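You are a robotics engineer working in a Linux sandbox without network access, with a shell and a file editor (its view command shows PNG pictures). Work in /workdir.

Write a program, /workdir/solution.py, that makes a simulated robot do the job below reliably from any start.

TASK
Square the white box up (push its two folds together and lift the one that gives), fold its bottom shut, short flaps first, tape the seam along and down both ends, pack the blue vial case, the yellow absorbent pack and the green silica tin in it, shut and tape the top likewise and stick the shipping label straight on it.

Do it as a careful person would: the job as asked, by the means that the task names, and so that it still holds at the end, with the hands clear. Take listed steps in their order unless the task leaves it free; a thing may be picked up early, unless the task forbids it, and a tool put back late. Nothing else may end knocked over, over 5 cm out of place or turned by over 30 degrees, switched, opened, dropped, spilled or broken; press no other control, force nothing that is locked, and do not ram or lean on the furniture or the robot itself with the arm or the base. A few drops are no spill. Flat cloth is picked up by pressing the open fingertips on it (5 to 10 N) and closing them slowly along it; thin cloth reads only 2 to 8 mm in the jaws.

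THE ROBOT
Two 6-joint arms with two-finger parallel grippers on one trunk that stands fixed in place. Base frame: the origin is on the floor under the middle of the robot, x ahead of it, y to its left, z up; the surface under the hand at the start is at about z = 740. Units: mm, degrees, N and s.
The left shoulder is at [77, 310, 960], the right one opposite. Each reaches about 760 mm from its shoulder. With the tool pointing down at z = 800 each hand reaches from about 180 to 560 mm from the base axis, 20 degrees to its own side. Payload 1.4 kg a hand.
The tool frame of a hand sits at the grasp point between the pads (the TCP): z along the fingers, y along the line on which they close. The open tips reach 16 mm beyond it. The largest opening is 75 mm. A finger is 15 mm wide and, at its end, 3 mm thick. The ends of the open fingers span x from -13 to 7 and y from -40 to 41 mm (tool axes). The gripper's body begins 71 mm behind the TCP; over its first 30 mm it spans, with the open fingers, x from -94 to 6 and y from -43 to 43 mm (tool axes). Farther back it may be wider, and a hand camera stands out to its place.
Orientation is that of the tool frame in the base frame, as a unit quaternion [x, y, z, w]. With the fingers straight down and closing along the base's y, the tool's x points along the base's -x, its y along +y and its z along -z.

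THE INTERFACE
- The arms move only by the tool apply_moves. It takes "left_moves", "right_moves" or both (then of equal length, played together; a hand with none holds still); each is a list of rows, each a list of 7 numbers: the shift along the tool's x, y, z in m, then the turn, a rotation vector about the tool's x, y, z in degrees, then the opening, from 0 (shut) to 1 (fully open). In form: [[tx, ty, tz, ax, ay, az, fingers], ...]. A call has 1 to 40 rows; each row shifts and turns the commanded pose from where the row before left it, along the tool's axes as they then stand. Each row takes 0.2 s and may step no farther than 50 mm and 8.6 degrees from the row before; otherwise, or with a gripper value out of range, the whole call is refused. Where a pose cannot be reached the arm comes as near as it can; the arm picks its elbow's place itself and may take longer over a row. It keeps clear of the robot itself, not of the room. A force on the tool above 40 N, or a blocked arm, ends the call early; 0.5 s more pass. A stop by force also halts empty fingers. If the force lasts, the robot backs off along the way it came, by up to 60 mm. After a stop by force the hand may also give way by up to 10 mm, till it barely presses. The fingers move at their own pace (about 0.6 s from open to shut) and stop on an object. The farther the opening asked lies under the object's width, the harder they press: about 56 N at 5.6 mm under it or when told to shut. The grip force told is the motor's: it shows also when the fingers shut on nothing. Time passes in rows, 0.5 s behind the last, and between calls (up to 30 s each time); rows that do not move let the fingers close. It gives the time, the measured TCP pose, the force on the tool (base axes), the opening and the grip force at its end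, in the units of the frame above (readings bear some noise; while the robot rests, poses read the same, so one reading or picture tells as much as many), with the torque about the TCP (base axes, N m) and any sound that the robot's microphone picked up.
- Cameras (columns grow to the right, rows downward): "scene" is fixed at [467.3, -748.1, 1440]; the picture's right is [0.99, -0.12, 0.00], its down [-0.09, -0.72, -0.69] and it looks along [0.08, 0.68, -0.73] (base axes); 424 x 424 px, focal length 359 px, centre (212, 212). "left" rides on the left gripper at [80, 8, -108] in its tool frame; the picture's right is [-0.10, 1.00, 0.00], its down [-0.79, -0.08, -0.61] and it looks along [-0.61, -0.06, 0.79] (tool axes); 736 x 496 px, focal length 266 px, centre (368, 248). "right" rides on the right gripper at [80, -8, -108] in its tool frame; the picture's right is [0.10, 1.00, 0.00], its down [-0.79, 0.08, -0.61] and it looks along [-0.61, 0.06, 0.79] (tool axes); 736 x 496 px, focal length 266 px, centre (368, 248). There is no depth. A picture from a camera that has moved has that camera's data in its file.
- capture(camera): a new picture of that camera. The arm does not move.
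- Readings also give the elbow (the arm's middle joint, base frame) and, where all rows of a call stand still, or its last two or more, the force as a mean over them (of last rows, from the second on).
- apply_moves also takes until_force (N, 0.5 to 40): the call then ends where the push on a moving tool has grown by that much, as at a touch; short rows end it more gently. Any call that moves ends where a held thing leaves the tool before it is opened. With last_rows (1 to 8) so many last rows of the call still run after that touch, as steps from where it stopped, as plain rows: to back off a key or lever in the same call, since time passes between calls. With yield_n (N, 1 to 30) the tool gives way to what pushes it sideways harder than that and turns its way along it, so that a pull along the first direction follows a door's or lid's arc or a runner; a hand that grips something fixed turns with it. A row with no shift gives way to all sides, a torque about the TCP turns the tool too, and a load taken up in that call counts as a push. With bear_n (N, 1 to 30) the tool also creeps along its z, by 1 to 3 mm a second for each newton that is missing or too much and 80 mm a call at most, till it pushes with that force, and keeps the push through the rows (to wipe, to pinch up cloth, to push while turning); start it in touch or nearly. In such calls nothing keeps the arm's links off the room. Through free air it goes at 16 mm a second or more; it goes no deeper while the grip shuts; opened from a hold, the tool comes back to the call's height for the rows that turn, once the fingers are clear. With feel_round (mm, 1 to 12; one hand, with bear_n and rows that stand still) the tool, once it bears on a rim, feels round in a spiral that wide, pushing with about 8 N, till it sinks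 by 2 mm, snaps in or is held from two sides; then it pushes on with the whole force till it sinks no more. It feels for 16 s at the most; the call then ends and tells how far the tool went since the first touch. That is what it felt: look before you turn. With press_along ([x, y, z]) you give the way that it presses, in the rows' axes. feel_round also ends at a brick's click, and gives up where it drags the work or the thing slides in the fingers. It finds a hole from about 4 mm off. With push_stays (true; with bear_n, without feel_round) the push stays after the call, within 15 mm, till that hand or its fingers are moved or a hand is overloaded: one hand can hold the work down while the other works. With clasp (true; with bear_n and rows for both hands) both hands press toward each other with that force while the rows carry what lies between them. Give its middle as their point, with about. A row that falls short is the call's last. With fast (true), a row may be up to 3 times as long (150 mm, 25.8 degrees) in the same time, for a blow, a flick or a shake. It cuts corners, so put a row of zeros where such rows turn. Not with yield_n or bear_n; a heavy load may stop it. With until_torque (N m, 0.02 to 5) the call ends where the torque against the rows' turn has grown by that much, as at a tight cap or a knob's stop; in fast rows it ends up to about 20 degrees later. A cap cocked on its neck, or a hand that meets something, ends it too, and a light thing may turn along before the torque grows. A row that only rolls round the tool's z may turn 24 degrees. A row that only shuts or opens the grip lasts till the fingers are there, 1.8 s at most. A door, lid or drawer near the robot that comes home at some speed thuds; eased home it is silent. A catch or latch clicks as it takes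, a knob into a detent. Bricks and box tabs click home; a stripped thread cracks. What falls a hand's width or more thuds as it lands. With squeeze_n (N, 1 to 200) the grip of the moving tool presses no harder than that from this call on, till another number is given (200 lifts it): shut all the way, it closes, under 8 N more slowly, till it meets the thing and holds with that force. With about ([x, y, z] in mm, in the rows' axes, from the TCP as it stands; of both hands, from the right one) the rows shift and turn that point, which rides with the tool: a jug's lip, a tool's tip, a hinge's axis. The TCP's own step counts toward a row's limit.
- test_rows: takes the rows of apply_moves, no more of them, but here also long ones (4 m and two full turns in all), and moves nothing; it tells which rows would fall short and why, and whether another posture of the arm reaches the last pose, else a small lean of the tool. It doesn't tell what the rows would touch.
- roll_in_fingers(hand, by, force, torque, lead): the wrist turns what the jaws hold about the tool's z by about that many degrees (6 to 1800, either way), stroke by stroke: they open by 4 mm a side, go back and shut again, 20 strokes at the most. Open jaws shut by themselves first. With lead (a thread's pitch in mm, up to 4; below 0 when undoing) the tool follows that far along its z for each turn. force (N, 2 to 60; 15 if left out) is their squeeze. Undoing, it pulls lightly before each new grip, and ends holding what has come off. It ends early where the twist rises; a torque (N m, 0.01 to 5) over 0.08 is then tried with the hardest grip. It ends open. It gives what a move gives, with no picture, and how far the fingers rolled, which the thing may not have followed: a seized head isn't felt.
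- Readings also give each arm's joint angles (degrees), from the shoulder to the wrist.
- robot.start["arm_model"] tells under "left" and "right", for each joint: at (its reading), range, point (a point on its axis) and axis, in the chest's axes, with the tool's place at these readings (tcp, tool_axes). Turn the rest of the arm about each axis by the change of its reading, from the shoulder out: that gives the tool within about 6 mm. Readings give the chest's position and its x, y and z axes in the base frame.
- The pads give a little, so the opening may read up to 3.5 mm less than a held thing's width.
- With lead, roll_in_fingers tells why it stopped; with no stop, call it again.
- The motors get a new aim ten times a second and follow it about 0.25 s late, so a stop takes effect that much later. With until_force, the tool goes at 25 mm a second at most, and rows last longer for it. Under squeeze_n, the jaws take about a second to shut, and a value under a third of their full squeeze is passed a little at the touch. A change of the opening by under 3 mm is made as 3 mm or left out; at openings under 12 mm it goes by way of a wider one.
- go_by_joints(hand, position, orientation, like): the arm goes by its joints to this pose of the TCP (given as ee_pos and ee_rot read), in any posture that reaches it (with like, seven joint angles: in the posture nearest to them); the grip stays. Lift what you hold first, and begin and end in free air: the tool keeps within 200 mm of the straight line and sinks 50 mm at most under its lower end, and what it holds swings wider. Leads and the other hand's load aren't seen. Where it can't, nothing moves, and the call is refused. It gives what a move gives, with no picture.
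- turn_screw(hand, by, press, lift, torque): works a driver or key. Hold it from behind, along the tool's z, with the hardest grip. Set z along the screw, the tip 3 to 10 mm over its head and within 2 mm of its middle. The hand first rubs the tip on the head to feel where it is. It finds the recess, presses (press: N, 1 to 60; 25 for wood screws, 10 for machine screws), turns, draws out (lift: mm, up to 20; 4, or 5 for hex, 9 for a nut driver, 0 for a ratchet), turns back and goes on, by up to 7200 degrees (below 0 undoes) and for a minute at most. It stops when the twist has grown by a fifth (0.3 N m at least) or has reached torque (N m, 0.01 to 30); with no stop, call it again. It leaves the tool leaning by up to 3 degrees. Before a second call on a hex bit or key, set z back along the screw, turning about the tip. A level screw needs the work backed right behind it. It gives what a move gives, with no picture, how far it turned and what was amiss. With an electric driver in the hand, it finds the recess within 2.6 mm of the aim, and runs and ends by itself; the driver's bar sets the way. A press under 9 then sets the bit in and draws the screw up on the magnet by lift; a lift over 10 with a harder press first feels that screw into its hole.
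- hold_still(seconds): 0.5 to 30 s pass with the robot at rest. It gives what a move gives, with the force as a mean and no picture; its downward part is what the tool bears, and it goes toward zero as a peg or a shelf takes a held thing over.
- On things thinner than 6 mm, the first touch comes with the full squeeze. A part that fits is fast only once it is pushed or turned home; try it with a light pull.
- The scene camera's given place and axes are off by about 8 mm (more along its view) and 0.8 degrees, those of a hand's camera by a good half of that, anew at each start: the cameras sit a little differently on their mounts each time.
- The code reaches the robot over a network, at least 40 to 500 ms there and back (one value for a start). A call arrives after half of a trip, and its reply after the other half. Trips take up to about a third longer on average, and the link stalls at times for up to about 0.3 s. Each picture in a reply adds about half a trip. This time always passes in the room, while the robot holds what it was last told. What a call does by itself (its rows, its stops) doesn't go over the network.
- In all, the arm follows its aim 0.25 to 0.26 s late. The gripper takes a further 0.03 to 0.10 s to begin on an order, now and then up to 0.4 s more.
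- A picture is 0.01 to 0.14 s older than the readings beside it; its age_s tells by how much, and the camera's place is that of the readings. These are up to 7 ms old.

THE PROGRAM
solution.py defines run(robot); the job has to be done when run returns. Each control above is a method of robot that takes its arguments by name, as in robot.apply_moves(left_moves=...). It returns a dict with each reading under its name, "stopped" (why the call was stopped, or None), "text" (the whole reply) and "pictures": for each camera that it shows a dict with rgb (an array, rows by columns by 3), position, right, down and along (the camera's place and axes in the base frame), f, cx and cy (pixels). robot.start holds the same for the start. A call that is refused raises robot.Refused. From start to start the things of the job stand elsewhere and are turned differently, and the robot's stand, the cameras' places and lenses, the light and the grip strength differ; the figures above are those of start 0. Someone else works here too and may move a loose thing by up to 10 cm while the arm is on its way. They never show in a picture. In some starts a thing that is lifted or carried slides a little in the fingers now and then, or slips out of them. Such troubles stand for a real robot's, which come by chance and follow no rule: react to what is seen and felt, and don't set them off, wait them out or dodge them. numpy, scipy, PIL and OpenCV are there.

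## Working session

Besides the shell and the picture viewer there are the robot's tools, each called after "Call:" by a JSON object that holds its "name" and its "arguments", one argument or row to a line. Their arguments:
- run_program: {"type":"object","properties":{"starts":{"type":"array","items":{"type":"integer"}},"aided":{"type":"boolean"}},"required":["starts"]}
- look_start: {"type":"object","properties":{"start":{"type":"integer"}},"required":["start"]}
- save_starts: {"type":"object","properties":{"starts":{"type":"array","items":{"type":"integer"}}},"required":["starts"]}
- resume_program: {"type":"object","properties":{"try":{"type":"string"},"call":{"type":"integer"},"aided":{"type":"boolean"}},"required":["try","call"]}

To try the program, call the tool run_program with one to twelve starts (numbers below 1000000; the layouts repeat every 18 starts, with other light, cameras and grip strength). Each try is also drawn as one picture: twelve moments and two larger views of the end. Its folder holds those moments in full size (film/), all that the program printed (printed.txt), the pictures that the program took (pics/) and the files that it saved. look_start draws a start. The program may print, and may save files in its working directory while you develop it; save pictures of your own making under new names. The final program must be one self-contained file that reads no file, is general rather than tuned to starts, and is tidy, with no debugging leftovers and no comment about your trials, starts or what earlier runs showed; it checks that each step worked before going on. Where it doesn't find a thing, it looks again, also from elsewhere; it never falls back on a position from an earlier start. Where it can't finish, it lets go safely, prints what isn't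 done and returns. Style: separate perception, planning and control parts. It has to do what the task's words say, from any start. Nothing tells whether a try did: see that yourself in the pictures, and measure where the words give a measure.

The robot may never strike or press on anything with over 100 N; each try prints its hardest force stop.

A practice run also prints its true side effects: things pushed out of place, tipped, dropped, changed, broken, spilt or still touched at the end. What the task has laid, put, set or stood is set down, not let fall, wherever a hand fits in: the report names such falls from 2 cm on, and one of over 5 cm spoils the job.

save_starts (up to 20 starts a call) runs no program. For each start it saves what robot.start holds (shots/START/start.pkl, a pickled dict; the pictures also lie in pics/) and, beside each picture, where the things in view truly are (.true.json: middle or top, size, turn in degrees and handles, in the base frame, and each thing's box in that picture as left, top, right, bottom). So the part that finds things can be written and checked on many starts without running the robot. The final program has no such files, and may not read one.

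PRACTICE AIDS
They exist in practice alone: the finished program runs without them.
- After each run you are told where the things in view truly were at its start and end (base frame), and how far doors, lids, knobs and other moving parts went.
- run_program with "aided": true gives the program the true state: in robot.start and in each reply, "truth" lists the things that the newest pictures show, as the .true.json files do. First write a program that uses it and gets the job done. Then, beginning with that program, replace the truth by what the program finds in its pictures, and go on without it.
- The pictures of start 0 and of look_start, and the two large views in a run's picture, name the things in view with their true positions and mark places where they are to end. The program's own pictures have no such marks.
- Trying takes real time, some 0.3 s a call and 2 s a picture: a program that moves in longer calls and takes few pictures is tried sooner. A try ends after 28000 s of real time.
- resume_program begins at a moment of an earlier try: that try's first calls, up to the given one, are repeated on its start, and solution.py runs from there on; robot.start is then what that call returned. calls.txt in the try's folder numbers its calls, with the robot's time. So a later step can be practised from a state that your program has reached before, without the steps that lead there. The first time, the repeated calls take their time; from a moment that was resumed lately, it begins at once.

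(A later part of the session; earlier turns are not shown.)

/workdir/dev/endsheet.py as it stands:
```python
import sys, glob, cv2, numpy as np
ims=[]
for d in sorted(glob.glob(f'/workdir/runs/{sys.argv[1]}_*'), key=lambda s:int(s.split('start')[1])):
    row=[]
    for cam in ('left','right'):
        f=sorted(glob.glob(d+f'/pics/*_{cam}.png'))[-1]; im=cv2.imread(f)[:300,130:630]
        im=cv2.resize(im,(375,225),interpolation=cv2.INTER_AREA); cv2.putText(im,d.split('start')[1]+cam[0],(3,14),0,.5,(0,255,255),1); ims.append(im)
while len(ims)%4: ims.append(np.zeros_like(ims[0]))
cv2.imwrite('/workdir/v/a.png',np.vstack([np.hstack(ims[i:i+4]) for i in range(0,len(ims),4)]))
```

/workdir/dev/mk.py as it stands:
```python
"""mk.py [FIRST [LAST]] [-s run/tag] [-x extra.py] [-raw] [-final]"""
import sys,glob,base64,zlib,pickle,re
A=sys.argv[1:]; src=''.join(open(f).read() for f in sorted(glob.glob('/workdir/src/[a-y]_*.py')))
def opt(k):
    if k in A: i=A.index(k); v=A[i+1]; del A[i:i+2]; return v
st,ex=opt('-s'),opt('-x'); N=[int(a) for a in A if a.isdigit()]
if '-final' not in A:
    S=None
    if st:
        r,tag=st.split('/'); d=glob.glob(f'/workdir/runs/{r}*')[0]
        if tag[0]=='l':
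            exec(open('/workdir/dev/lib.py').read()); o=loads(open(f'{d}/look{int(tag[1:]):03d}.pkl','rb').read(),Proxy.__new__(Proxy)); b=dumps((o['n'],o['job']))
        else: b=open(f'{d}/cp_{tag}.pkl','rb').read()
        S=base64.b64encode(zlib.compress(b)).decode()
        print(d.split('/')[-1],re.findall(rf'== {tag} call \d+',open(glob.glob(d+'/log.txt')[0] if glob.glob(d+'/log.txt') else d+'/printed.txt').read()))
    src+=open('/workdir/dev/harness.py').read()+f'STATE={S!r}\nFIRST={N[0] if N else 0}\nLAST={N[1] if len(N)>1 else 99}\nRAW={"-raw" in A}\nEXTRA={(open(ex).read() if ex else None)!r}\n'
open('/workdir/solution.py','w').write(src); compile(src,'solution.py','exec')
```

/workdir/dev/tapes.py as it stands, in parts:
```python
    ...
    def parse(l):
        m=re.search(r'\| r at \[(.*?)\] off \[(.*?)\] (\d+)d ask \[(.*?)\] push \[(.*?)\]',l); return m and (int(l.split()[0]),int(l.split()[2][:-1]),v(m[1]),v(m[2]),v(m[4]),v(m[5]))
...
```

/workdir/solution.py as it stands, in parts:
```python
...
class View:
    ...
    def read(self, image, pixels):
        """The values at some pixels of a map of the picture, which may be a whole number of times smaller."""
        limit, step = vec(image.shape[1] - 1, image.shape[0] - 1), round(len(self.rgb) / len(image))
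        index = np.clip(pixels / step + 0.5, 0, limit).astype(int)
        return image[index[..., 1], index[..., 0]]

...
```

```bash
cd /workdir && export OMP_NUM_THREADS=1 && python dev/lint.py; python dev/mk.py -final; wc -l solution.py; python -c "import ast;ast.parse(open('solution.py').read());print('ok')"; grep -n "open(\|pickle\|\.save\|imwrite\|truth\|harness\|DEBUG" solution.py | head -20; head -60 solution.py; tail -40 solution.py
```

```text
unused []
dups []
3092 lines
3091 solution.py
ok
1326:    def is_open(self, a, b):
1331:            way = [self.start, self.goal] if self.is_open(self.start, self.goal) else self._search(tries)
1377:            at = next((k for k in ahead if self.is_open(way[at], way[k])), at + 1)
"""Sets up a flat carton, packs it, tapes it shut and labels it, with two arms.

The parts are: geometry, models of the things, perception, planning, control and the job.
Lengths are in mm, angles in degrees and forces in N, in the robot's base frame.
"""
from collections import namedtuple
from contextlib import suppress
from dataclasses import dataclass, replace
from functools import cached_property, lru_cache, partial
from itertools import accumulate, combinations, product, takewhile

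import cv2
import numpy as np
from scipy.spatial.distance import cdist
from scipy.spatial.transform import Rotation


class Trouble(Exception):
    """A step cannot be done, or did not work."""


class NoRoom(Trouble):
    """No way of doing a step is within reach and clear of all else."""


# ======================================================================================
# Geometry
# ======================================================================================

def vec(*values):
    return np.array(values, float)


ZERO, UP, EYE = vec(0, 0, 0), vec(0, 0, 1), np.eye(3)
TABLE = 740.0


def unit(v):
    v = np.asarray(v, float)
    return v / np.linalg.norm(v, axis=-1, keepdims=True)


def sin(angle):
    return np.sin(np.radians(angle))


def cos(angle):
    return np.cos(np.radians(angle))


def tan(angle):
    return np.tan(np.radians(angle))


def bearing(y, x):
    return np.degrees(np.arctan2(y, x))


def rot_x(angle):
    c, s = cos(angle), sin(angle)
        self.arms.follow(script["peel"], 5)
        if (share_coloured(feeder @ LABEL_BED, "pale", self.eyes.look("left"), ()) or 0) > 0.35:
            raise Trouble("the label has not come off the feeder")
        self.bench.put(Thing(BARE_FEEDER, self.things.pop(FEEDER).place))
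        self.arms.load["left"] = Load(Thing(LABEL, feeder), script.grasp)

    def lay_label(self):
        script = self.script(labelling.given(grasp=self.arms.load["left"].grasp).here(), BOX)
        self.arms.load["left"] = None
        self.arms.follow(script["lay"], 4)
        self.arms.follow(script["press"], 6)
        self.arms.follow(script["let go"], 4)
        self.travel(**script["away"][0].aims)
        self.arms.follow(script["dab"], 14)
        self.travel(**REST)

    def stick_label(self):
        if FEEDER in self.things:
            self.peel_label()
        if self.arms.load["left"]:
            self.lay_label()
        box = self.see(BOX).frame
        if all(self.taped_share(box @ (UNDER_LABEL * vec(1, half, 1))) > 0.15 for half in (-1, 1)):
            raise Trouble("the label is not where it should be on the box")


def run(robot):
    job = Job(robot)
    steps = job.steps()
    try:
        while steps:
            job.persist(steps[0][1])
            steps.pop(0)
    except Exception as failure:
        print(f"Giving up, as {failure}. Not done: " + "; ".join(what for what, _ in steps) + ".")
        for tidy in (job.let_go, job.return_gun) if job.homes.get(GUN) else (job.let_go,):
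            with suppress(Exception):
                tidy()
    else:
        print("The box is packed, taped and labelled.")
```

Call:
{"name": "run_program", "arguments": {
  "starts": [179,180,181,182,183,184,185,186,187,188]
}}

```text
start 179: the program ran to its end; ended at 1523 s after 688 calls; force stops 0; side effects: none; picture: runs/164_start179/film.png
truly, at the start (base frame, mm): white box middle [447.0, -57.0, 742.0], turned -103.0 degrees; blue vial case middle [435.0, 223.0, 759.0], turned -177.0 degrees; white box inside top [404.0, -47.0, 818.0], turned -103.0 degrees; yellow absorbent pack middle [318.0, 228.0, 755.0], turned -69.0 degrees; green silica tin middle [348.0, -351.0, 758.0], turned -92.0 degrees; shipping label middle [570.0, 182.0, 815.0], turned -77.0 degrees; white box back bottom flap middle [328.0, -183.0, 751.0], turned to 0.0 degrees (shut 90.0, open 0.0); white box front bottom flap middle [361.0, -37.0, 742.0], turned to 0.0 degrees (shut 90.0, open 0.0); white box right bottom flap middle [324.0, -218.0, 744.0], turned to -0.0 degrees (shut 90.0, open 0.0); white box left bottom flap middle [372.0, -4.0, 748.0], turned to 0.0 degrees (shut 90.0, open 0.0); white box back wall middle [414.0, -203.0, 751.0], turned to 178.0 degrees (shut 90.0, open 0.0); white box right wall middle [407.0, -237.0, 744.0], turned to 2.0 degrees (shut 90.0, open 0.0); white box left wall middle [455.0, -22.0, 748.0], turned to 2.0 degrees (shut 90.0, open 0.0); white box back top flap middle [501.0, -222.0, 751.0], turned to 0.0 degrees (shut 90.0, open 0.0); white box right top flap middle [490.0, -256.0, 744.0], turned to -0.0 degrees (shut 90.0, open 0.0); white box front top flap middle [534.0, -76.0, 742.0], turned to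 0.0 degrees (shut 90.0, open 0.0)
truly, at the end (base frame, mm): white box middle [568.0, -114.0, 792.0], turned -46.0 degrees; shipping label middle [492.0, -192.0, 845.0], turned -136.0 degrees; white box back top flap middle [487.0, -197.0, 843.0], turned to 90.3 degrees (shut 90.0, open 0.0); white box left top flap middle [463.0, -115.0, 839.0], turned to 90.0 degrees (shut 90.0, open 0.0); white box back wall middle [460.0, -223.0, 792.0], turned to 91.1 degrees (shut 90.0, open 0.0); white box left wall middle [436.0, -88.0, 792.0], turned to 88.9 degrees (shut 90.0, open 0.0); white box front top flap middle [541.0, -141.0, 843.0], turned to 90.3 degrees (shut 90.0, open 0.0); white box right top flap middle [565.0, -222.0, 839.0], turned to 90.0 degrees (shut 90.0, open 0.0); white box right wall middle [592.0, -249.0, 792.0], turned to 88.9 degrees (shut 90.0, open 0.0); label feeder middle [595.0, 188.0, 777.0], turned -77.0 degrees; red tape gun middle [545.0, -431.0, 769.0], turned 5.0 degrees
truly, parts that move: white box back bottom flap turns from 90 (shut) to 0 (open) degrees: 0 at the start, -1.5 to 90.3 on the way, 90 at the end; white box front bottom flap turns from 90 (shut) to 0 (open) degrees: 0 at the start, -1.5 to 90.3 on the way, 90 at the end; white box right bottom flap turns from 90 (shut) to 0 (open) degrees: -0 at the start, -0 to 134.6 on the way, 89.7 at the end; white box left bottom flap turns from 90 (shut) to 0 (open) degrees: 0 at the start, -0.5 to 152.2 on the way, 89.7 at the end; white box back wall turns from 90 (shut) to 0 (open) degrees: 178 at the start, 46.7 to 178 on the way, 91.1 at the end; white box right wall turns from 90 (shut) to 0 (open) degrees: 2 at the start, 2 to 91.3 on the way, 88.9 at the end; white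 box left wall turns from 90 (shut) to 0 (open) degrees: 2 at the start, 2 to 133.3 on the way, 88.9 at the end; white box back top flap turns from 90 (shut) to 0 (open) degrees: 0 at the start, 0 to 90.3 on the way, 90.3 at the end
The box is packed, taped and labelled.

start 180: the program ran to its end; ended at 1386 s after 679 calls; force stops 0; side effects: none; picture: runs/164_start180/film.png
truly, at the start (base frame, mm): white box middle [494.0, -88.0, 742.0], turned -62.0 degrees; blue vial case middle [515.0, 113.0, 759.0], turned 126.0 degrees; white box inside top [455.0, -109.0, 818.0], turned -62.0 degrees; yellow absorbent pack middle [463.0, 281.0, 755.0], turned 157.0 degrees; green silica tin middle [442.0, -369.0, 758.0], turned -77.0 degrees; shipping label middle [638.0, 187.0, 815.0], turned -85.0 degrees; white box left bottom flap middle [402.0, -97.0, 748.0], turned to 0.0 degrees (shut 90.0, open 0.0); white box front bottom flap middle [416.0, -130.0, 742.0], turned to 0.0 degrees (shut 90.0, open 0.0); white box left wall middle [477.0, -57.0, 748.0], turned to 2.0 degrees (shut 90.0, open 0.0); white box back bottom flap middle [487.0, -262.0, 751.0], turned to 0.0 degrees (shut 90.0, open 0.0); white box back wall middle [565.0, -220.0, 751.0], turned to 178.0 degrees (shut 90.0, open 0.0); white box left top flap middle [552.0, -17.0, 748.0], turned to 0.0 degrees (shut 90.0, open 0.0); white box front top flap middle [572.0, -46.0, 742.0], turned to 0.0 degrees (shut 90.0, open 0.0); white box back top flap middle [643.0, -178.0, 751.0], turned to 0.0 degrees (shut 90.0, open 0.0)
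truly, at the end (base frame, mm): white box middle [563.0, -103.0, 792.0], turned -45.0 degrees; shipping label middle [488.0, -182.0, 845.0], turned -134.0 degrees; white box back top flap middle [482.0, -186.0, 843.0], turned to 90.3 degrees (shut 90.0, open 0.0); white box left top flap middle [457.0, -105.0, 839.0], turned to 90.0 degrees (shut 90.0, open 0.0); white box back wall middle [455.0, -213.0, 792.0], turned to 90.7 degrees (shut 90.0, open 0.0); white box left wall middle [430.0, -79.0, 792.0], turned to 89.3 degrees (shut 90.0, open 0.0); white box front top flap middle [536.0, -130.0, 843.0], turned to 90.3 degrees (shut 90.0, open 0.0); white box right top flap middle [561.0, -210.0, 839.0], turned to 90.0 degrees (shut 90.0, open 0.0); white box right wall middle [588.0, -237.0, 792.0], turned to 89.3 degrees (shut 90.0, open 0.0); label feeder middle [664.0, 189.0, 777.0], turned -85.0 degrees
truly, parts that move: white box left bottom flap turns from 90 (shut) to 0 (open) degrees: 0 at the start, -0.4 to 149.5 on the way, 89.7 at the end; white box front bottom flap turns from 90 (shut) to 0 (open) degrees: 0 at the start, -1.4 to 90.3 on the way, 90 at the end; white box left wall turns from 90 (shut) to 0 (open) degrees: 2 at the start, 2 to 133.5 on the way, 89.3 at the end; white box back bottom flap turns from 90 (shut) to 0 (open) degrees: 0 at the start, -1.4 to 90.3 on the way, 90 at the end; white box back wall turns from 90 (shut) to 0 (open) degrees: 178 at the start, 46.5 to 178 on the way, 90.7 at the end; white box left top flap turns from 90 (shut) to 0 (open) degrees: 0 at the start, -1.5 to 150.4 on the way, 90 at the end; white box front top flap turns from 90 (shut) to 0 (open) degrees: 0 at the start, -5.9 to 90.3 on the way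, 90.3 at the end; white box back top flap turns from 90 (shut) to 0 (open) degrees: 0 at the start, 0 to 90.3 on the way, 90.3 at the end
The box is packed, taped and labelled.

start 181: the program ran to its end; ended at 1329 s after 657 calls; force stops 0; side effects: none; picture: runs/164_start181/film.png
truly, at the start (base frame, mm): white box middle [521.0, 4.0, 742.0], turned -98.0 degrees; blue vial case middle [455.0, 375.0, 759.0], turned 42.0 degrees; white box inside top [477.0, 10.0, 818.0], turned -98.0 degrees; yellow absorbent pack middle [450.0, 214.0, 755.0], turned -142.0 degrees; green silica tin middle [444.0, -349.0, 758.0], turned -124.0 degrees; shipping label middle [738.0, 274.0, 815.0], turned -89.0 degrees; white box back bottom flap middle [413.0, -132.0, 751.0], turned to 0.0 degrees (shut 90.0, open 0.0); white box right bottom flap middle [412.0, -168.0, 744.0], turned to -0.0 degrees (shut 90.0, open 0.0); white box left bottom flap middle [442.0, 51.0, 748.0], turned to 0.0 degrees (shut 90.0, open 0.0); white box front bottom flap middle [433.0, 16.0, 742.0], turned to 0.0 degrees (shut 90.0, open 0.0); white box back wall middle [501.0, -144.0, 751.0], turned to 178.0 degrees (shut 90.0, open 0.0); white box right wall middle [496.0, -179.0, 744.0], turned to 2.0 degrees (shut 90.0, open 0.0); white box left wall middle [526.0, 39.0, 748.0], turned to 2.0 degrees (shut 90.0, open 0.0); white box back top flap middle [589.0, -156.0, 751.0], turned to 0.0 degrees (shut 90.0, open 0.0); white box right top flap middle [580.0, -191.0, 744.0], turned to -0.0 degrees (shut 90.0, open 0.0); white box front top flap middle [609.0, -8.0, 742.0], turned to 0.0 degrees (shut 90.0, open 0.0)
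truly, at the end (base frame, mm): white box middle [553.0, -116.0, 792.0], turned -46.0 degrees; shipping label middle [473.0, -196.0, 845.0], turned -137.0 degrees; white box back top flap middle [470.0, -197.0, 843.0], turned to 90.3 degrees (shut 90.0, open 0.0); white box left top flap middle [447.0, -116.0, 839.0], turned to 90.0 degrees (shut 90.0, open 0.0); white box back wall middle [443.0, -224.0, 792.0], turned to 90.8 degrees (shut 90.0, open 0.0); white box left wall middle [420.0, -89.0, 792.0], turned to 89.2 degrees (shut 90.0, open 0.0); white box front top flap middle [525.0, -143.0, 843.0], turned to 90.3 degrees (shut 90.0, open 0.0); white box right top flap middle [548.0, -224.0, 839.0], turned to 90.0 degrees (shut 90.0, open 0.0); white box back bottom flap middle [470.0, -197.0, 742.0], turned to 90.0 degrees (shut 90.0, open 0.0); white box right wall middle [575.0, -251.0, 792.0], turned to 89.2 degrees (shut 90.0, open 0.0)
truly, parts that move: white box back bottom flap turns from 90 (shut) to 0 (open) degrees: 0 at the start, -1.4 to 90.3 on the way, 90 at the end; white box right bottom flap turns from 90 (shut) to 0 (open) degrees: -0 at the start, -0.5 to 131.8 on the way, 89.7 at the end; white box left bottom flap turns from 90 (shut) to 0 (open) degrees: 0 at the start, -0.1 to 147.9 on the way, 89.7 at the end; white box front bottom flap turns from 90 (shut) to 0 (open) degrees: 0 at the start, 0 to 90.3 on the way, 90 at the end; white box back wall turns from 90 (shut) to 0 (open) degrees: 178 at the start, 45.5 to 178 on the way, 90.8 at the end; white box right wall turns from 90 (shut) to 0 (open) degrees: 2 at the start, 2 to 134.5 on the way, 89.2 at the end; white box left wall turns from 90 (shut) to 0 (open) degrees: 2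 at the start, 2 to 134.5 on the way, 89.2 at the end; white box back top flap turns from 90 (shut) to 0 (open) degrees: 0 at the start, -0.4 to 90.3 on the way, 90.3 at the end
The box is packed, taped and labelled.

start 182: the program ran to its end; ended at 1545 s after 700 calls; force stops 0; side effects: none; picture: runs/164_start182/film.png
truly, at the start (base frame, mm): white box middle [479.0, -13.0, 742.0], turned -67.0 degrees; blue vial case middle [423.0, 171.0, 759.0], turned 1.0 degrees; white box inside top [437.0, -30.0, 818.0], turned -67.0 degrees; yellow absorbent pack middle [462.0, 286.0, 755.0], turned 118.0 degrees; green silica tin middle [464.0, -350.0, 758.0], turned -80.0 degrees; shipping label middle [583.0, 311.0, 815.0], turned -76.0 degrees; white box left bottom flap middle [387.0, -13.0, 748.0], turned to 0.0 degrees (shut 90.0, open 0.0); white box left wall middle [465.0, 20.0, 748.0], turned to 2.0 degrees (shut 90.0, open 0.0); white box front bottom flap middle [397.0, -47.0, 742.0], turned to 0.0 degrees (shut 90.0, open 0.0); white box left top flap middle [544.0, 52.0, 748.0], turned to 0.0 degrees (shut 90.0, open 0.0); white box back bottom flap middle [454.0, -185.0, 751.0], turned to 0.0 degrees (shut 90.0, open 0.0); white box front top flap middle [561.0, 21.0, 742.0], turned to 0.0 degrees (shut 90.0, open 0.0); label feeder middle [609.0, 317.0, 777.0], turned -76.0 degrees; white box back wall middle [536.0, -151.0, 751.0], turned to 178.0 degrees (shut 90.0, open 0.0); white box back top flap middle [618.0, -117.0, 751.0], turned to 0.0 degrees (shut 90.0, open 0.0)
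truly, at the end (base frame, mm): white box middle [552.0, -108.0, 792.0], turned -43.0 degrees; shipping label middle [481.0, -189.0, 845.0], turned -133.0 degrees; white box back top flap middle [475.0, -194.0, 843.0], turned to 90.3 degrees (shut 90.0, open 0.0); white box left top flap middle [447.0, -114.0, 839.0], turned to 90.0 degrees (shut 90.0, open 0.0); white box back wall middle [449.0, -222.0, 792.0], turned to 91.2 degrees (shut 90.0, open 0.0); white box left wall middle [419.0, -88.0, 792.0], turned to 88.8 degrees (shut 90.0, open 0.0); white box front top flap middle [526.0, -136.0, 843.0], turned to 90.3 degrees (shut 90.0, open 0.0); white box right top flap middle [553.0, -216.0, 839.0], turned to 90.0 degrees (shut 90.0, open 0.0); white box right wall middle [582.0, -242.0, 792.0], turned to 88.8 degrees (shut 90.0, open 0.0); label feeder middle [609.0, 317.0, 777.0], turned -76.0 degrees; red tape gun middle [522.0, -477.0, 769.0], turned 7.0 degrees
truly, parts that move: white box left bottom flap turns from 90 (shut) to 0 (open) degrees: 0 at the start, -0.8 to 153 on the way, 89.7 at the end; white box left wall turns from 90 (shut) to 0 (open) degrees: 2 at the start, 2 to 132.8 on the way, 88.8 at the end; white box front bottom flap turns from 90 (shut) to 0 (open) degrees: 0 at the start, -1.5 to 90.3 on the way, 90 at the end; white box left top flap turns from 90 (shut) to 0 (open) degrees: 0 at the start, -0.7 to 153.5 on the way, 90 at the end; white box back bottom flap turns from 90 (shut) to 0 (open) degrees: 0 at the start, -1.5 to 90.3 on the way, 90 at the end; white box front top flap turns from 90 (shut) to 0 (open) degrees: 0 at the start, -5.3 to 90.3 on the way, 90.3 at the end; white box back wall turns from 90 (shut)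 to 0 (open) degrees: 178 at the start, 47.2 to 178 on the way, 91.2 at the end; white box back top flap turns from 90 (shut) to 0 (open) degrees: 0 at the start, 0 to 90.3 on the way, 90.3 at the end
A try failed, as the tape gun has slid in the fingers.
The box is packed, taped and labelled.

start 183: the program ran to its end; ended at 1581 s after 666 calls; force stops 0; side effects: none; picture: runs/164_start183/film.png
truly, at the start (base frame, mm): white box middle [479.0, 126.0, 742.0], turned -80.0 degrees; blue vial case middle [466.0, 339.0, 759.0], turned 81.0 degrees; white box inside top [435.0, 118.0, 818.0], turned -80.0 degrees; yellow absorbent pack middle [543.0, 507.0, 755.0], turned -157.0 degrees; green silica tin middle [482.0, -202.0, 758.0], turned -80.0 degrees; shipping label middle [663.0, 347.0, 815.0], turned -121.0 degrees; white box back bottom flap middle [418.0, -37.0, 751.0], turned to 0.0 degrees (shut 90.0, open 0.0); white box right bottom flap middle [428.0, -71.0, 744.0], turned to -0.0 degrees (shut 90.0, open 0.0); white box front bottom flap middle [391.0, 111.0, 742.0], turned to 0.0 degrees (shut 90.0, open 0.0); white box left bottom flap middle [389.0, 146.0, 748.0], turned to 0.0 degrees (shut 90.0, open 0.0); white box back wall middle [505.0, -21.0, 751.0], turned to 178.0 degrees (shut 90.0, open 0.0); white box right wall middle [512.0, -56.0, 744.0], turned to 2.0 degrees (shut 90.0, open 0.0); white box left wall middle [473.0, 161.0, 748.0], turned to 2.0 degrees (shut 90.0, open 0.0); white box back top flap middle [593.0, -5.0, 751.0], turned to 0.0 degrees (shut 90.0, open 0.0); white box left top flap middle [556.0, 176.0, 748.0], turned to 0.0 degrees (shut 90.0, open 0.0); white box front top flap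 middle [566.0, 142.0, 742.0], turned to 0.0 degrees (shut 90.0, open 0.0)
truly, at the end (base frame, mm): white box middle [553.0, -116.0, 792.0], turned -45.0 degrees; shipping label middle [479.0, -191.0, 845.0], turned -135.0 degrees; white box back top flap middle [472.0, -198.0, 843.0], turned to 90.2 degrees (shut 90.0, open 0.0); white box left top flap middle [447.0, -118.0, 839.0], turned to 89.9 degrees (shut 90.0, open 0.0); white box back wall middle [445.0, -225.0, 792.0], turned to 90.2 degrees (shut 90.0, open 0.0); white box left wall middle [420.0, -92.0, 792.0], turned to 89.8 degrees (shut 90.0, open 0.0); white box front top flap middle [526.0, -143.0, 843.0], turned to 90.2 degrees (shut 90.0, open 0.0); white box right top flap middle [551.0, -223.0, 839.0], turned to 89.9 degrees (shut 90.0, open 0.0); white box back bottom flap middle [472.0, -198.0, 742.0], turned to 90.0 degrees (shut 90.0, open 0.0); white box right wall middle [578.0, -250.0, 792.0], turned to 89.8 degrees (shut 90.0, open 0.0)
truly, parts that move: white box back bottom flap turns from 90 (shut) to 0 (open) degrees: 0 at the start, -1.4 to 90.3 on the way, 90 at the end; white box right bottom flap turns from 90 (shut) to 0 (open) degrees: -0 at the start, -0.5 to 132.8 on the way, 89.7 at the end; white box front bottom flap turns from 90 (shut) to 0 (open) degrees: 0 at the start, -0.9 to 90.3 on the way, 90 at the end; white box left bottom flap turns from 90 (shut) to 0 (open) degrees: 0 at the start, -0.1 to 148 on the way, 89.7 at the end; white box back wall turns from 90 (shut) to 0 (open) degrees: 178 at the start, 45.9 to 178 on the way, 90.2 at the end; white box right wall turns from 90 (shut) to 0 (open) degrees: 2 at the start, 2 to 91.8 on the way, 89.8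 at the end; white box left wall turns from 90 (shut) to 0 (open) degrees: 2 at the start, 2 to 134.1 on the way, 89.8 at the end; white box back top flap turns from 90 (shut) to 0 (open) degrees: 0 at the start, -0.3 to 90.3 on the way, 90.2 at the end
The box is packed, taped and labelled.

start 184: the program ran to its end; ended at 2309 s after 1029 calls; force stops 7, the hardest at 51 N; side effects: none; picture: runs/164_start184/film.png
truly, at the start (base frame, mm): white box middle [495.0, -25.0, 742.0], turned -90.0 degrees; blue vial case middle [490.0, 277.0, 759.0], turned 91.0 degrees; white box inside top [450.0, -25.0, 818.0], turned -90.0 degrees; yellow absorbent pack middle [490.0, 149.0, 755.0], turned -100.0 degrees; green silica tin middle [400.0, -365.0, 758.0], turned -90.0 degrees; shipping label middle [615.0, 240.0, 815.0], turned -90.0 degrees; white box back bottom flap middle [406.0, -175.0, 751.0], turned to 0.0 degrees (shut 90.0, open 0.0); white box right bottom flap middle [410.0, -210.0, 744.0], turned to -0.0 degrees (shut 90.0, open 0.0); white box front bottom flap middle [406.0, -25.0, 742.0], turned to 0.0 degrees (shut 90.0, open 0.0); white box left bottom flap middle [410.0, 10.0, 748.0], turned to 0.0 degrees (shut 90.0, open 0.0); white box back wall middle [495.0, -175.0, 751.0], turned to 178.0 degrees (shut 90.0, open 0.0); white box right wall middle [495.0, -210.0, 744.0], turned to 2.0 degrees (shut 90.0, open 0.0); white box left wall middle [495.0, 10.0, 748.0], turned to 2.0 degrees (shut 90.0, open 0.0); white box back top flap middle [584.0, -175.0, 751.0], turned to 0.0 degrees (shut 90.0, open 0.0); white box right top flap middle [580.0, -210.0, 744.0], turned to -0.0 degrees (shut 90.0, open 0.0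); white box front top flap middle [584.0, -25.0, 742.0], turned to 0.0 degrees (shut 90.0, open 0.0)
truly, at the end (base frame, mm): white box middle [553.0, -123.0, 792.0], turned -47.0 degrees; shipping label middle [477.0, -197.0, 845.0], turned -137.0 degrees; white box back top flap middle [472.0, -205.0, 843.0], turned to 90.3 degrees (shut 90.0, open 0.0); white box left top flap middle [449.0, -121.0, 839.0], turned to 90.0 degrees (shut 90.0, open 0.0); white box back wall middle [444.0, -231.0, 792.0], turned to 92.3 degrees (shut 90.0, open 0.0); white box left wall middle [422.0, -94.0, 792.0], turned to 87.7 degrees (shut 90.0, open 0.0); white box front top flap middle [525.0, -148.0, 843.0], turned to 90.2 degrees (shut 90.0, open 0.0); white box right top flap middle [547.0, -232.0, 839.0], turned to 90.0 degrees (shut 90.0, open 0.0); white box back bottom flap middle [472.0, -205.0, 742.0], turned to 90.0 degrees (shut 90.0, open 0.0); white box right wall middle [574.0, -259.0, 792.0], turned to 87.7 degrees (shut 90.0, open 0.0); red tape gun middle [523.0, -445.0, 769.0], turned 9.0 degrees; label feeder middle [641.0, 240.0, 777.0], turned -90.0 degrees
truly, parts that move: white box back bottom flap turns from 90 (shut) to 0 (open) degrees: 0 at the start, -1.1 to 90.3 on the way, 90 at the end; white box right bottom flap turns from 90 (shut) to 0 (open) degrees: -0 at the start, -1.7 to 137.9 on the way, 89.7 at the end; white box front bottom flap turns from 90 (shut) to 0 (open) degrees: 0 at the start, -0.8 to 90.3 on the way, 90 at the end; white box left bottom flap turns from 90 (shut) to 0 (open) degrees: 0 at the start, -1.2 to 152.7 on the way, 89.7 at the end; white box back wall turns from 90 (shut) to 0 (open) degrees: 178 at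 the start, 45 to 178 on the way, 92.3 at the end; white box right wall turns from 90 (shut) to 0 (open) degrees: 2 at the start, 2 to 135 on the way, 87.7 at the end; white box left wall turns from 90 (shut) to 0 (open) degrees: 2 at the start, 2 to 135 on the way, 87.7 at the end; white box back top flap turns from 90 (shut) to 0 (open) degrees: 0 at the start, 0 to 90.3 on the way, 90.3 at the end
A try failed, as a move was stopped: stopped in row 6 (left hand): the held thing left the tool; the commanded pose is now the measured one.
A try failed, as a move was stopped: stopped in row 6 (left hand): the force on the tool passed its limit at 45 N (the readings are from after the stop); the commanded pose is now the measured one.
A try failed, as a move was stopped: stopped in row 6 (left hand): the force on the tool passed its limit at 51 N (the readings are from after the stop); the commanded pose is now the measured one.
A try failed, as a move was stopped: stopped in row 6 (left hand): the force on the tool passed its limit at 46 N (the readings are from after the stop); the commanded pose is now the measured one.
A try failed, as a move was stopped: stopped in row 6 (left hand): the force on the tool passed its limit at 47 N (the readings are from after the stop); the commanded pose is now the measured one.
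A try failed, as a move was stopped: stopped in row 6 (left hand): the force on the tool passed its limit at 44 N (the readings are from after the stop); the commanded pose is now the measured one.
A try failed, as a move was stopped: stopped in row 6 (left hand): the force on the tool passed its limit at 45 N (the readings are from after the stop); the commanded pose is now the measured one.
A try failed, as a move was stopped: stopped in row 6 (left hand): the force on the tool passed its limit at 45 N (the readings are from after the stop); the commanded pose is now the measured one.
The box is packed, taped and labelled.

start 185: the program ran to its end; ended at 1554 s after 673 calls; force stops 0; side effects: none; picture: runs/164_start185/film.png
truly, at the start (base frame, mm): white box middle [438.0, 32.0, 742.0], turned -107.0 degrees; blue vial case middle [534.0, 458.0, 759.0], turned 82.0 degrees; white box inside top [396.0, 45.0, 818.0], turned -107.0 degrees; yellow absorbent pack middle [338.0, 268.0, 755.0], turned 180.0 degrees; green silica tin middle [335.0, -242.0, 758.0], turned -113.0 degrees; shipping label middle [591.0, 262.0, 815.0], turned -60.0 degrees; white box back bottom flap middle [310.0, -86.0, 751.0], turned to 0.0 degrees (shut 90.0, open 0.0); white box right bottom flap middle [304.0, -120.0, 744.0], turned to -0.0 degrees (shut 90.0, open 0.0); white box back wall middle [395.0, -111.0, 751.0], turned to 178.0 degrees (shut 90.0, open 0.0); white box front bottom flap middle [353.0, 58.0, 742.0], turned to 0.0 degrees (shut 90.0, open 0.0); white box right wall middle [385.0, -145.0, 744.0], turned to 2.0 degrees (shut 90.0, open 0.0); white box left bottom flap middle [367.0, 90.0, 748.0], turned to 0.0 degrees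 (shut 90.0, open 0.0); white box left wall middle [448.0, 66.0, 748.0], turned to 2.0 degrees (shut 90.0, open 0.0); white box back top flap middle [480.0, -137.0, 751.0], turned to 0.0 degrees (shut 90.0, open 0.0); label feeder middle [614.0, 275.0, 777.0], turned -60.0 degrees; white box right top flap middle [467.0, -169.0, 744.0], turned to -0.0 degrees (shut 90.0, open 0.0)
truly, at the end (base frame, mm): white box middle [548.0, -8.0, 792.0], turned -64.0 degrees; shipping label middle [451.0, -57.0, 845.0], turned -153.0 degrees; white box back top flap middle [446.0, -61.0, 843.0], turned to 90.2 degrees (shut 90.0, open 0.0); white box back wall middle [411.0, -78.0, 792.0], turned to 90.9 degrees (shut 90.0, open 0.0); white box left top flap middle [447.0, 23.0, 839.0], turned to 89.9 degrees (shut 90.0, open 0.0); white box left wall middle [430.0, 57.0, 792.0], turned to 89.1 degrees (shut 90.0, open 0.0); white box right top flap middle [512.0, -109.0, 839.0], turned to 89.9 degrees (shut 90.0, open 0.0); white box right wall middle [529.0, -143.0, 792.0], turned to 89.1 degrees (shut 90.0, open 0.0); white box front top flap middle [514.0, -25.0, 843.0], turned to 90.2 degrees (shut 90.0, open 0.0); white box back bottom flap middle [446.0, -61.0, 742.0], turned to 90.0 degrees (shut 90.0, open 0.0); red tape gun middle [561.0, -342.0, 769.0], turned 14.0 degrees; label feeder middle [614.0, 275.0, 777.0], turned -60.0 degrees
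truly, parts that move: white box back bottom flap turns from 90 (shut) to 0 (open) degrees: 0 at the start, -1.5 to 90.3 on the way, 90 at the end; white box right bottom flap turns from 90 (shut) to 0 (open) degrees: -0 at the start, -1.1 to 132.7 on the way, 89.7 at the end; white box back wall turns from 90 (shut) to 0 (open) degrees: 178 at the start, 47.6 to 178 on the way, 90.9 at the end; white box front bottom flap turns from 90 (shut) to 0 (open) degrees: 0 at the start, -1.5 to 90.3 on the way, 90 at the end; white box right wall turns from 90 (shut) to 0 (open) degrees: 2 at the start, 2 to 90.6 on the way, 89.1 at the end; white box left bottom flap turns from 90 (shut) to 0 (open) degrees: 0 at the start, -0.6 to 151.6 on the way, 89.7 at the end; white box left wall turns from 90 (shut) to 0 (open) degrees: 2 at the start, 2 to 132.4 on the way, 89.1 at the end; white box back top flap turns from 90 (shut) to 0 (open) degrees: 0 at the start, 0 to 90.3 on the way, 90.2 at the end
The box is packed, taped and labelled.

start 186: the program ran to its end; ended at 1367 s after 674 calls; force stops 0; side effects: none; picture: runs/164_start186/film.png
truly, at the start (base frame, mm): white box middle [445.0, 25.0, 742.0], turned -90.0 degrees; blue vial case middle [594.0, 175.0, 759.0], turned -166.0 degrees; white box inside top [400.0, 25.0, 818.0], turned -90.0 degrees; yellow absorbent pack middle [339.0, 218.0, 755.0], turned 116.0 degrees; green silica tin middle [350.0, -315.0, 758.0], turned -90.0 degrees; shipping label middle [565.0, 290.0, 815.0], turned -90.0 degrees; white box back bottom flap middle [356.0, -125.0, 751.0], turned to 0.0 degrees (shut 90.0, open 0.0); white box right bottom flap middle [360.0, -160.0, 744.0], turned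 to -0.0 degrees (shut 90.0, open 0.0); white box back wall middle [445.0, -125.0, 751.0], turned to 178.0 degrees (shut 90.0, open 0.0); white box right wall middle [445.0, -160.0, 744.0], turned to 2.0 degrees (shut 90.0, open 0.0); white box front bottom flap middle [356.0, 25.0, 742.0], turned to 0.0 degrees (shut 90.0, open 0.0); white box left bottom flap middle [360.0, 60.0, 748.0], turned to 0.0 degrees (shut 90.0, open 0.0); white box left wall middle [445.0, 60.0, 748.0], turned to 2.0 degrees (shut 90.0, open 0.0); white box back top flap middle [534.0, -125.0, 751.0], turned to 0.0 degrees (shut 90.0, open 0.0); white box right top flap middle [530.0, -160.0, 744.0], turned to -0.0 degrees (shut 90.0, open 0.0); white box front top flap middle [534.0, 25.0, 742.0], turned to 0.0 degrees (shut 90.0, open 0.0)
truly, at the end (base frame, mm): white box middle [559.0, -113.0, 792.0], turned -44.0 degrees; shipping label middle [487.0, -192.0, 845.0], turned -134.0 degrees; white box back top flap middle [480.0, -197.0, 843.0], turned to 90.3 degrees (shut 90.0, open 0.0); white box left top flap middle [454.0, -117.0, 839.0], turned to 90.0 degrees (shut 90.0, open 0.0); white box back wall middle [454.0, -225.0, 792.0], turned to 91.1 degrees (shut 90.0, open 0.0); white box left wall middle [426.0, -91.0, 792.0], turned to 88.9 degrees (shut 90.0, open 0.0); white box front top flap middle [532.0, -140.0, 843.0], turned to 90.3 degrees (shut 90.0, open 0.0); white box right top flap middle [559.0, -220.0, 839.0], turned to 90.0 degrees (shut 90.0, open 0.0); red tape gun middle [474.0, -399.0, 769.0], turned 10.0 degrees; white box right wall middle [587.0, -247.0, 792.0], turned to 88.9 degrees (shut 90.0, open 0.0); label feeder middle [591.0, 290.0, 777.0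], turned -90.0 degrees
truly, parts that move: white box back bottom flap turns from 90 (shut) to 0 (open) degrees: 0 at the start, -1.5 to 90.3 on the way, 90 at the end; white box right bottom flap turns from 90 (shut) to 0 (open) degrees: -0 at the start, -0 to 132.8 on the way, 89.7 at the end; white box back wall turns from 90 (shut) to 0 (open) degrees: 178 at the start, 46.1 to 178 on the way, 91.1 at the end; white box right wall turns from 90 (shut) to 0 (open) degrees: 2 at the start, 2 to 133.9 on the way, 88.9 at the end; white box front bottom flap turns from 90 (shut) to 0 (open) degrees: 0 at the start, -1.5 to 90.3 on the way, 90 at the end; white box left bottom flap turns from 90 (shut) to 0 (open) degrees: 0 at the start, -1 to 151.3 on the way, 89.7 at the end; white box left wall turns from 90 (shut) to 0 (open) degrees: 2 at the start, 2 to 133.9 on the way, 88.9 at the end; white box back top flap turns from 90 (shut) to 0 (open) degrees: 0 at the start, 0 to 90.3 on the way, 90.3 at the end
The box is packed, taped and labelled.

start 187: the program ran to its end; ended at 1322 s after 674 calls; force stops 0; side effects: none; picture: runs/164_start187/film.png
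truly, at the start (base frame, mm): blue vial case middle [489.0, 252.0, 759.0], turned 105.0 degrees; white box inside top [446.0, 53.0, 818.0], turned -109.0 degrees; yellow absorbent pack middle [377.0, 250.0, 755.0], turned -12.0 degrees; green silica tin middle [418.0, -256.0, 758.0], turned -96.0 degrees; shipping label middle [611.0, 263.0, 815.0], turned -80.0 degrees; white box back bottom flap middle [356.0, -75.0, 751.0], turned to 0.0 degrees (shut 90.0, open 0.0); white box right bottom flap middle [348.0, -109.0, 744.0], turned to -0.0 degrees (shut 90.0, open 0.0); white box back wall middle [440.0, -104.0, 751.0], turned to 178.0 degrees (shut 90.0, open 0.0); white box right wall middle [428.0, -137.0, 744.0], turned to 2.0 degrees (shut 90.0, open 0.0); white box front bottom flap middle [405.0, 67.0, 742.0], turned to 0.0 degrees (shut 90.0, open 0.0); white box left bottom flap middle [420.0, 99.0, 748.0], turned to 0.0 degrees (shut 90.0, open 0.0); white box back top flap middle [524.0, -133.0, 751.0], turned to 0.0 degrees (shut 90.0, open 0.0); white box right top flap middle [509.0, -165.0, 744.0], turned to -0.0 degrees (shut 90.0, open 0.0); white box left wall middle [500.0, 71.0, 748.0], turned to 2.0 degrees (shut 90.0, open 0.0); white box front top flap middle [573.0, 9.0, 742.0], turned to 0.0 degrees (shut 90.0, open 0.0); white box left top flap middle [580.0, 44.0, 748.0], turned to 0.0 degrees (shut 90.0, open 0.0)
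truly, at the end (base frame, mm): white box middle [554.0, -133.0, 792.0], turned -49.0 degrees; shipping label middle [475.0, -204.0, 845.0], turned -138.0 degrees; white box back top flap middle [469.0, -211.0, 843.0], turned to 90.3 degrees (shut 90.0, open 0.0); white box left top flap middle [449.0, -129.0, 839.0], turned to 90.0 degrees (shut 90.0, open 0.0); white box back wall middle [440.0, -236.0, 792.0], turned to 90.9 degrees (shut 90.0, open 0.0); white box left wall middle [423.0, -101.0, 792.0], turned to 89.1 degrees (shut 90.0, open 0.0); white box front top flap middle [525.0, -158.0, 843.0], turned to 90.2 degrees (shut 90.0, open 0.0); white box right top flap middle [545.0, -240.0, 839.0], turned to 90.0 degrees (shut 90.0, open 0.0); white box back bottom flap middle [469.0, -211.0, 742.0], turned to 90.0 degrees (shut 90.0, open 0.0); white box right wall middle [571.0, -268.0, 792.0], turned to 89.1 degrees (shut 90.0, open 0.0); red tape gun middle [556.0, -355.0, 769.0], turned 0.0 degrees; label feeder middle [636.0, 268.0, 777.0], turned -80.0 degrees
truly, parts that move: white box back bottom flap turns from 90 (shut) to 0 (open) degrees: 0 at the start, -1.5 to 90.3 on the way, 90 at the end; white box right bottom flap turns from 90 (shut) to 0 (open) degrees: -0 at the start, -0.3 to 133.3 on the way, 89.7 at the end; white box back wall turns from 90 (shut) to 0 (open) degrees: 178 at the start, 45.9 to 178 on the way, 90.9 at the end; white box right wall turns from 90 (shut) to 0 (open) degrees: 2 at the start, 2 to 134.1 on the way, 89.1 at the end; white box front bottom flap turns from 90 (shut) to 0 (open) degrees: 0 at the start, -1.5 to 90.3 on the way, 90 at the end; white box left bottom flap turns from 90 (shut) to 0 (open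) degrees: 0 at the start, -0.9 to 154.4 on the way, 89.7 at the end; white box back top flap turns from 90 (shut) to 0 (open) degrees: 0 at the start, 0 to 90.3 on the way, 90.3 at the end; white box right top flap turns from 90 (shut) to 0 (open) degrees: -0 at the start, -0.3 to 134.2 on the way, 90 at the end
The box is packed, taped and labelled.

start 188: the program ran to its end; ended at 1546 s after 646 calls; force stops 0; side effects: none; picture: runs/164_start188/film.png
truly, at the start (base frame, mm): blue vial case middle [363.0, 235.0, 759.0], turned -110.0 degrees; white box inside top [422.0, 5.0, 818.0], turned -112.0 degrees; yellow absorbent pack middle [465.0, 426.0, 755.0], turned -24.0 degrees; green silica tin middle [313.0, -290.0, 758.0], turned -86.0 degrees; shipping label middle [485.0, 254.0, 815.0], turned -72.0 degrees; label feeder middle [510.0, 262.0, 777.0], turned -72.0 degrees; white box back bottom flap middle [325.0, -118.0, 751.0], turned to 0.0 degrees (shut 90.0, open 0.0); white box left bottom flap middle [398.0, 53.0, 748.0], turned to 0.0 degrees (shut 90.0, open 0.0); white box right bottom flap middle [316.0, -152.0, 744.0], turned to -0.0 degrees (shut 90.0, open 0.0); white box front bottom flap middle [381.0, 22.0, 742.0], turned to 0.0 degrees (shut 90.0, open 0.0); white box back wall middle [408.0, -151.0, 751.0], turned to 178.0 degrees (shut 90.0, open 0.0); white box right wall middle [395.0, -183.0, 744.0], turned to 2.0 degrees (shut 90.0, open 0.0); white box left wall middle [477.0, 21.0, 748.0], turned to 2.0 degrees (shut 90.0, open 0.0); white box back top flap middle [490.0, -184.0, 751.0], turned to 0.0 degrees (shut 90.0, open 0.0); white box right top flap middle [474.0, -215.0, 744.0],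 turned to -0.0 degrees (shut 90.0, open 0.0); white box left top flap middle [555.0, -10.0, 748.0], turned to 0.0 degrees (shut 90.0, open 0.0)
truly, at the end (base frame, mm): white box middle [552.0, -136.0, 792.0], turned -46.0 degrees; shipping label middle [477.0, -215.0, 845.0], turned -137.0 degrees; white box back top flap middle [469.0, -217.0, 843.0], turned to 90.3 degrees (shut 90.0, open 0.0); white box left top flap middle [446.0, -137.0, 839.0], turned to 90.0 degrees (shut 90.0, open 0.0); white box back wall middle [442.0, -244.0, 792.0], turned to 90.6 degrees (shut 90.0, open 0.0); white box left wall middle [419.0, -109.0, 792.0], turned to 89.4 degrees (shut 90.0, open 0.0); white box front top flap middle [524.0, -163.0, 843.0], turned to 90.2 degrees (shut 90.0, open 0.0); white box right top flap middle [547.0, -243.0, 839.0], turned to 90.0 degrees (shut 90.0, open 0.0); label feeder middle [510.0, 262.0, 777.0], turned -72.0 degrees; white box back bottom flap middle [469.0, -217.0, 742.0], turned to 90.0 degrees (shut 90.0, open 0.0); white box right wall middle [574.0, -271.0, 792.0], turned to 89.4 degrees (shut 90.0, open 0.0); red tape gun middle [557.0, -413.0, 769.0], turned -6.0 degrees
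truly, parts that move: white box back bottom flap turns from 90 (shut) to 0 (open) degrees: 0 at the start, -1.4 to 90.3 on the way, 90 at the end; white box left bottom flap turns from 90 (shut) to 0 (open) degrees: 0 at the start, -0.5 to 151.7 on the way, 89.7 at the end; white box right bottom flap turns from 90 (shut) to 0 (open) degrees: -0 at the start, -0 to 134 on the way, 89.7 at the end; white box front bottom flap turns from 90 (shut) to 0 (open) degrees: 0 at the start, -1.5 to 90.3 on the way, 90 at the end; white box back wall turns from 90 (shut) to 0 (open) degrees: 178 at the start, 46.6 to 178 on the way, 90.6 at the end; white box right wall turns from 90 (shut) to 0 (open) degrees: 2 at the start, 2 to 133.5 on the way, 89.4 at the end; white box left wall turns from 90 (shut) to 0 (open) degrees: 2 at the start, 2 to 133.5 on the way, 89.4 at the end; white box back top flap turns from 90 (shut) to 0 (open) degrees: 0 at the start, 0 to 90.3 on the way, 90.3 at the end
The box is packed, taped and labelled.
```

```bash
cd /workdir && cp solution.py final_164.py && export OMP_NUM_THREADS=1 && python dev/endsheet.py 164; ls runs/164_start184; ls runs/164_start184/pics | wc -l; cat runs/164_start184/printed.txt | cut -c1-150; head -5 runs/164_start184/calls.txt; grep -n -i "stop\|left the tool" runs/164_start184/calls.txt | head -40
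```

```text
calls.txt
film
film.png
pics
printed.txt
solution.py
974
A try failed, as a move was stopped: stopped in row 6 (left hand): the held thing left the tool; the commanded pose is now the measured one.
A try failed, as a move was stopped: stopped in row 6 (left hand): the force on the tool passed its limit at 45 N (the readings are from after the sto
A try failed, as a move was stopped: stopped in row 6 (left hand): the force on the tool passed its limit at 51 N (the readings are from after the sto
A try failed, as a move was stopped: stopped in row 6 (left hand): the force on the tool passed its limit at 46 N (the readings are from after the sto
A try failed, as a move was stopped: stopped in row 6 (left hand): the force on the tool passed its limit at 47 N (the readings are from after the sto
A try failed, as a move was stopped: stopped in row 6 (left hand): the force on the tool passed its limit at 44 N (the readings are from after the sto
A try failed, as a move was stopped: stopped in row 6 (left hand): the force on the tool passed its limit at 45 N (the readings are from after the sto
A try failed, as a move was stopped: stopped in row 6 (left hand): the force on the tool passed its limit at 45 N (the readings are from after the sto
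The box is packed, taped and labelled.
1 0.9 s go_by_joints
2 2.1 s go_by_joints
3 6.4 s apply_moves
4 7.0 s capture
5 7.6 s capture
```

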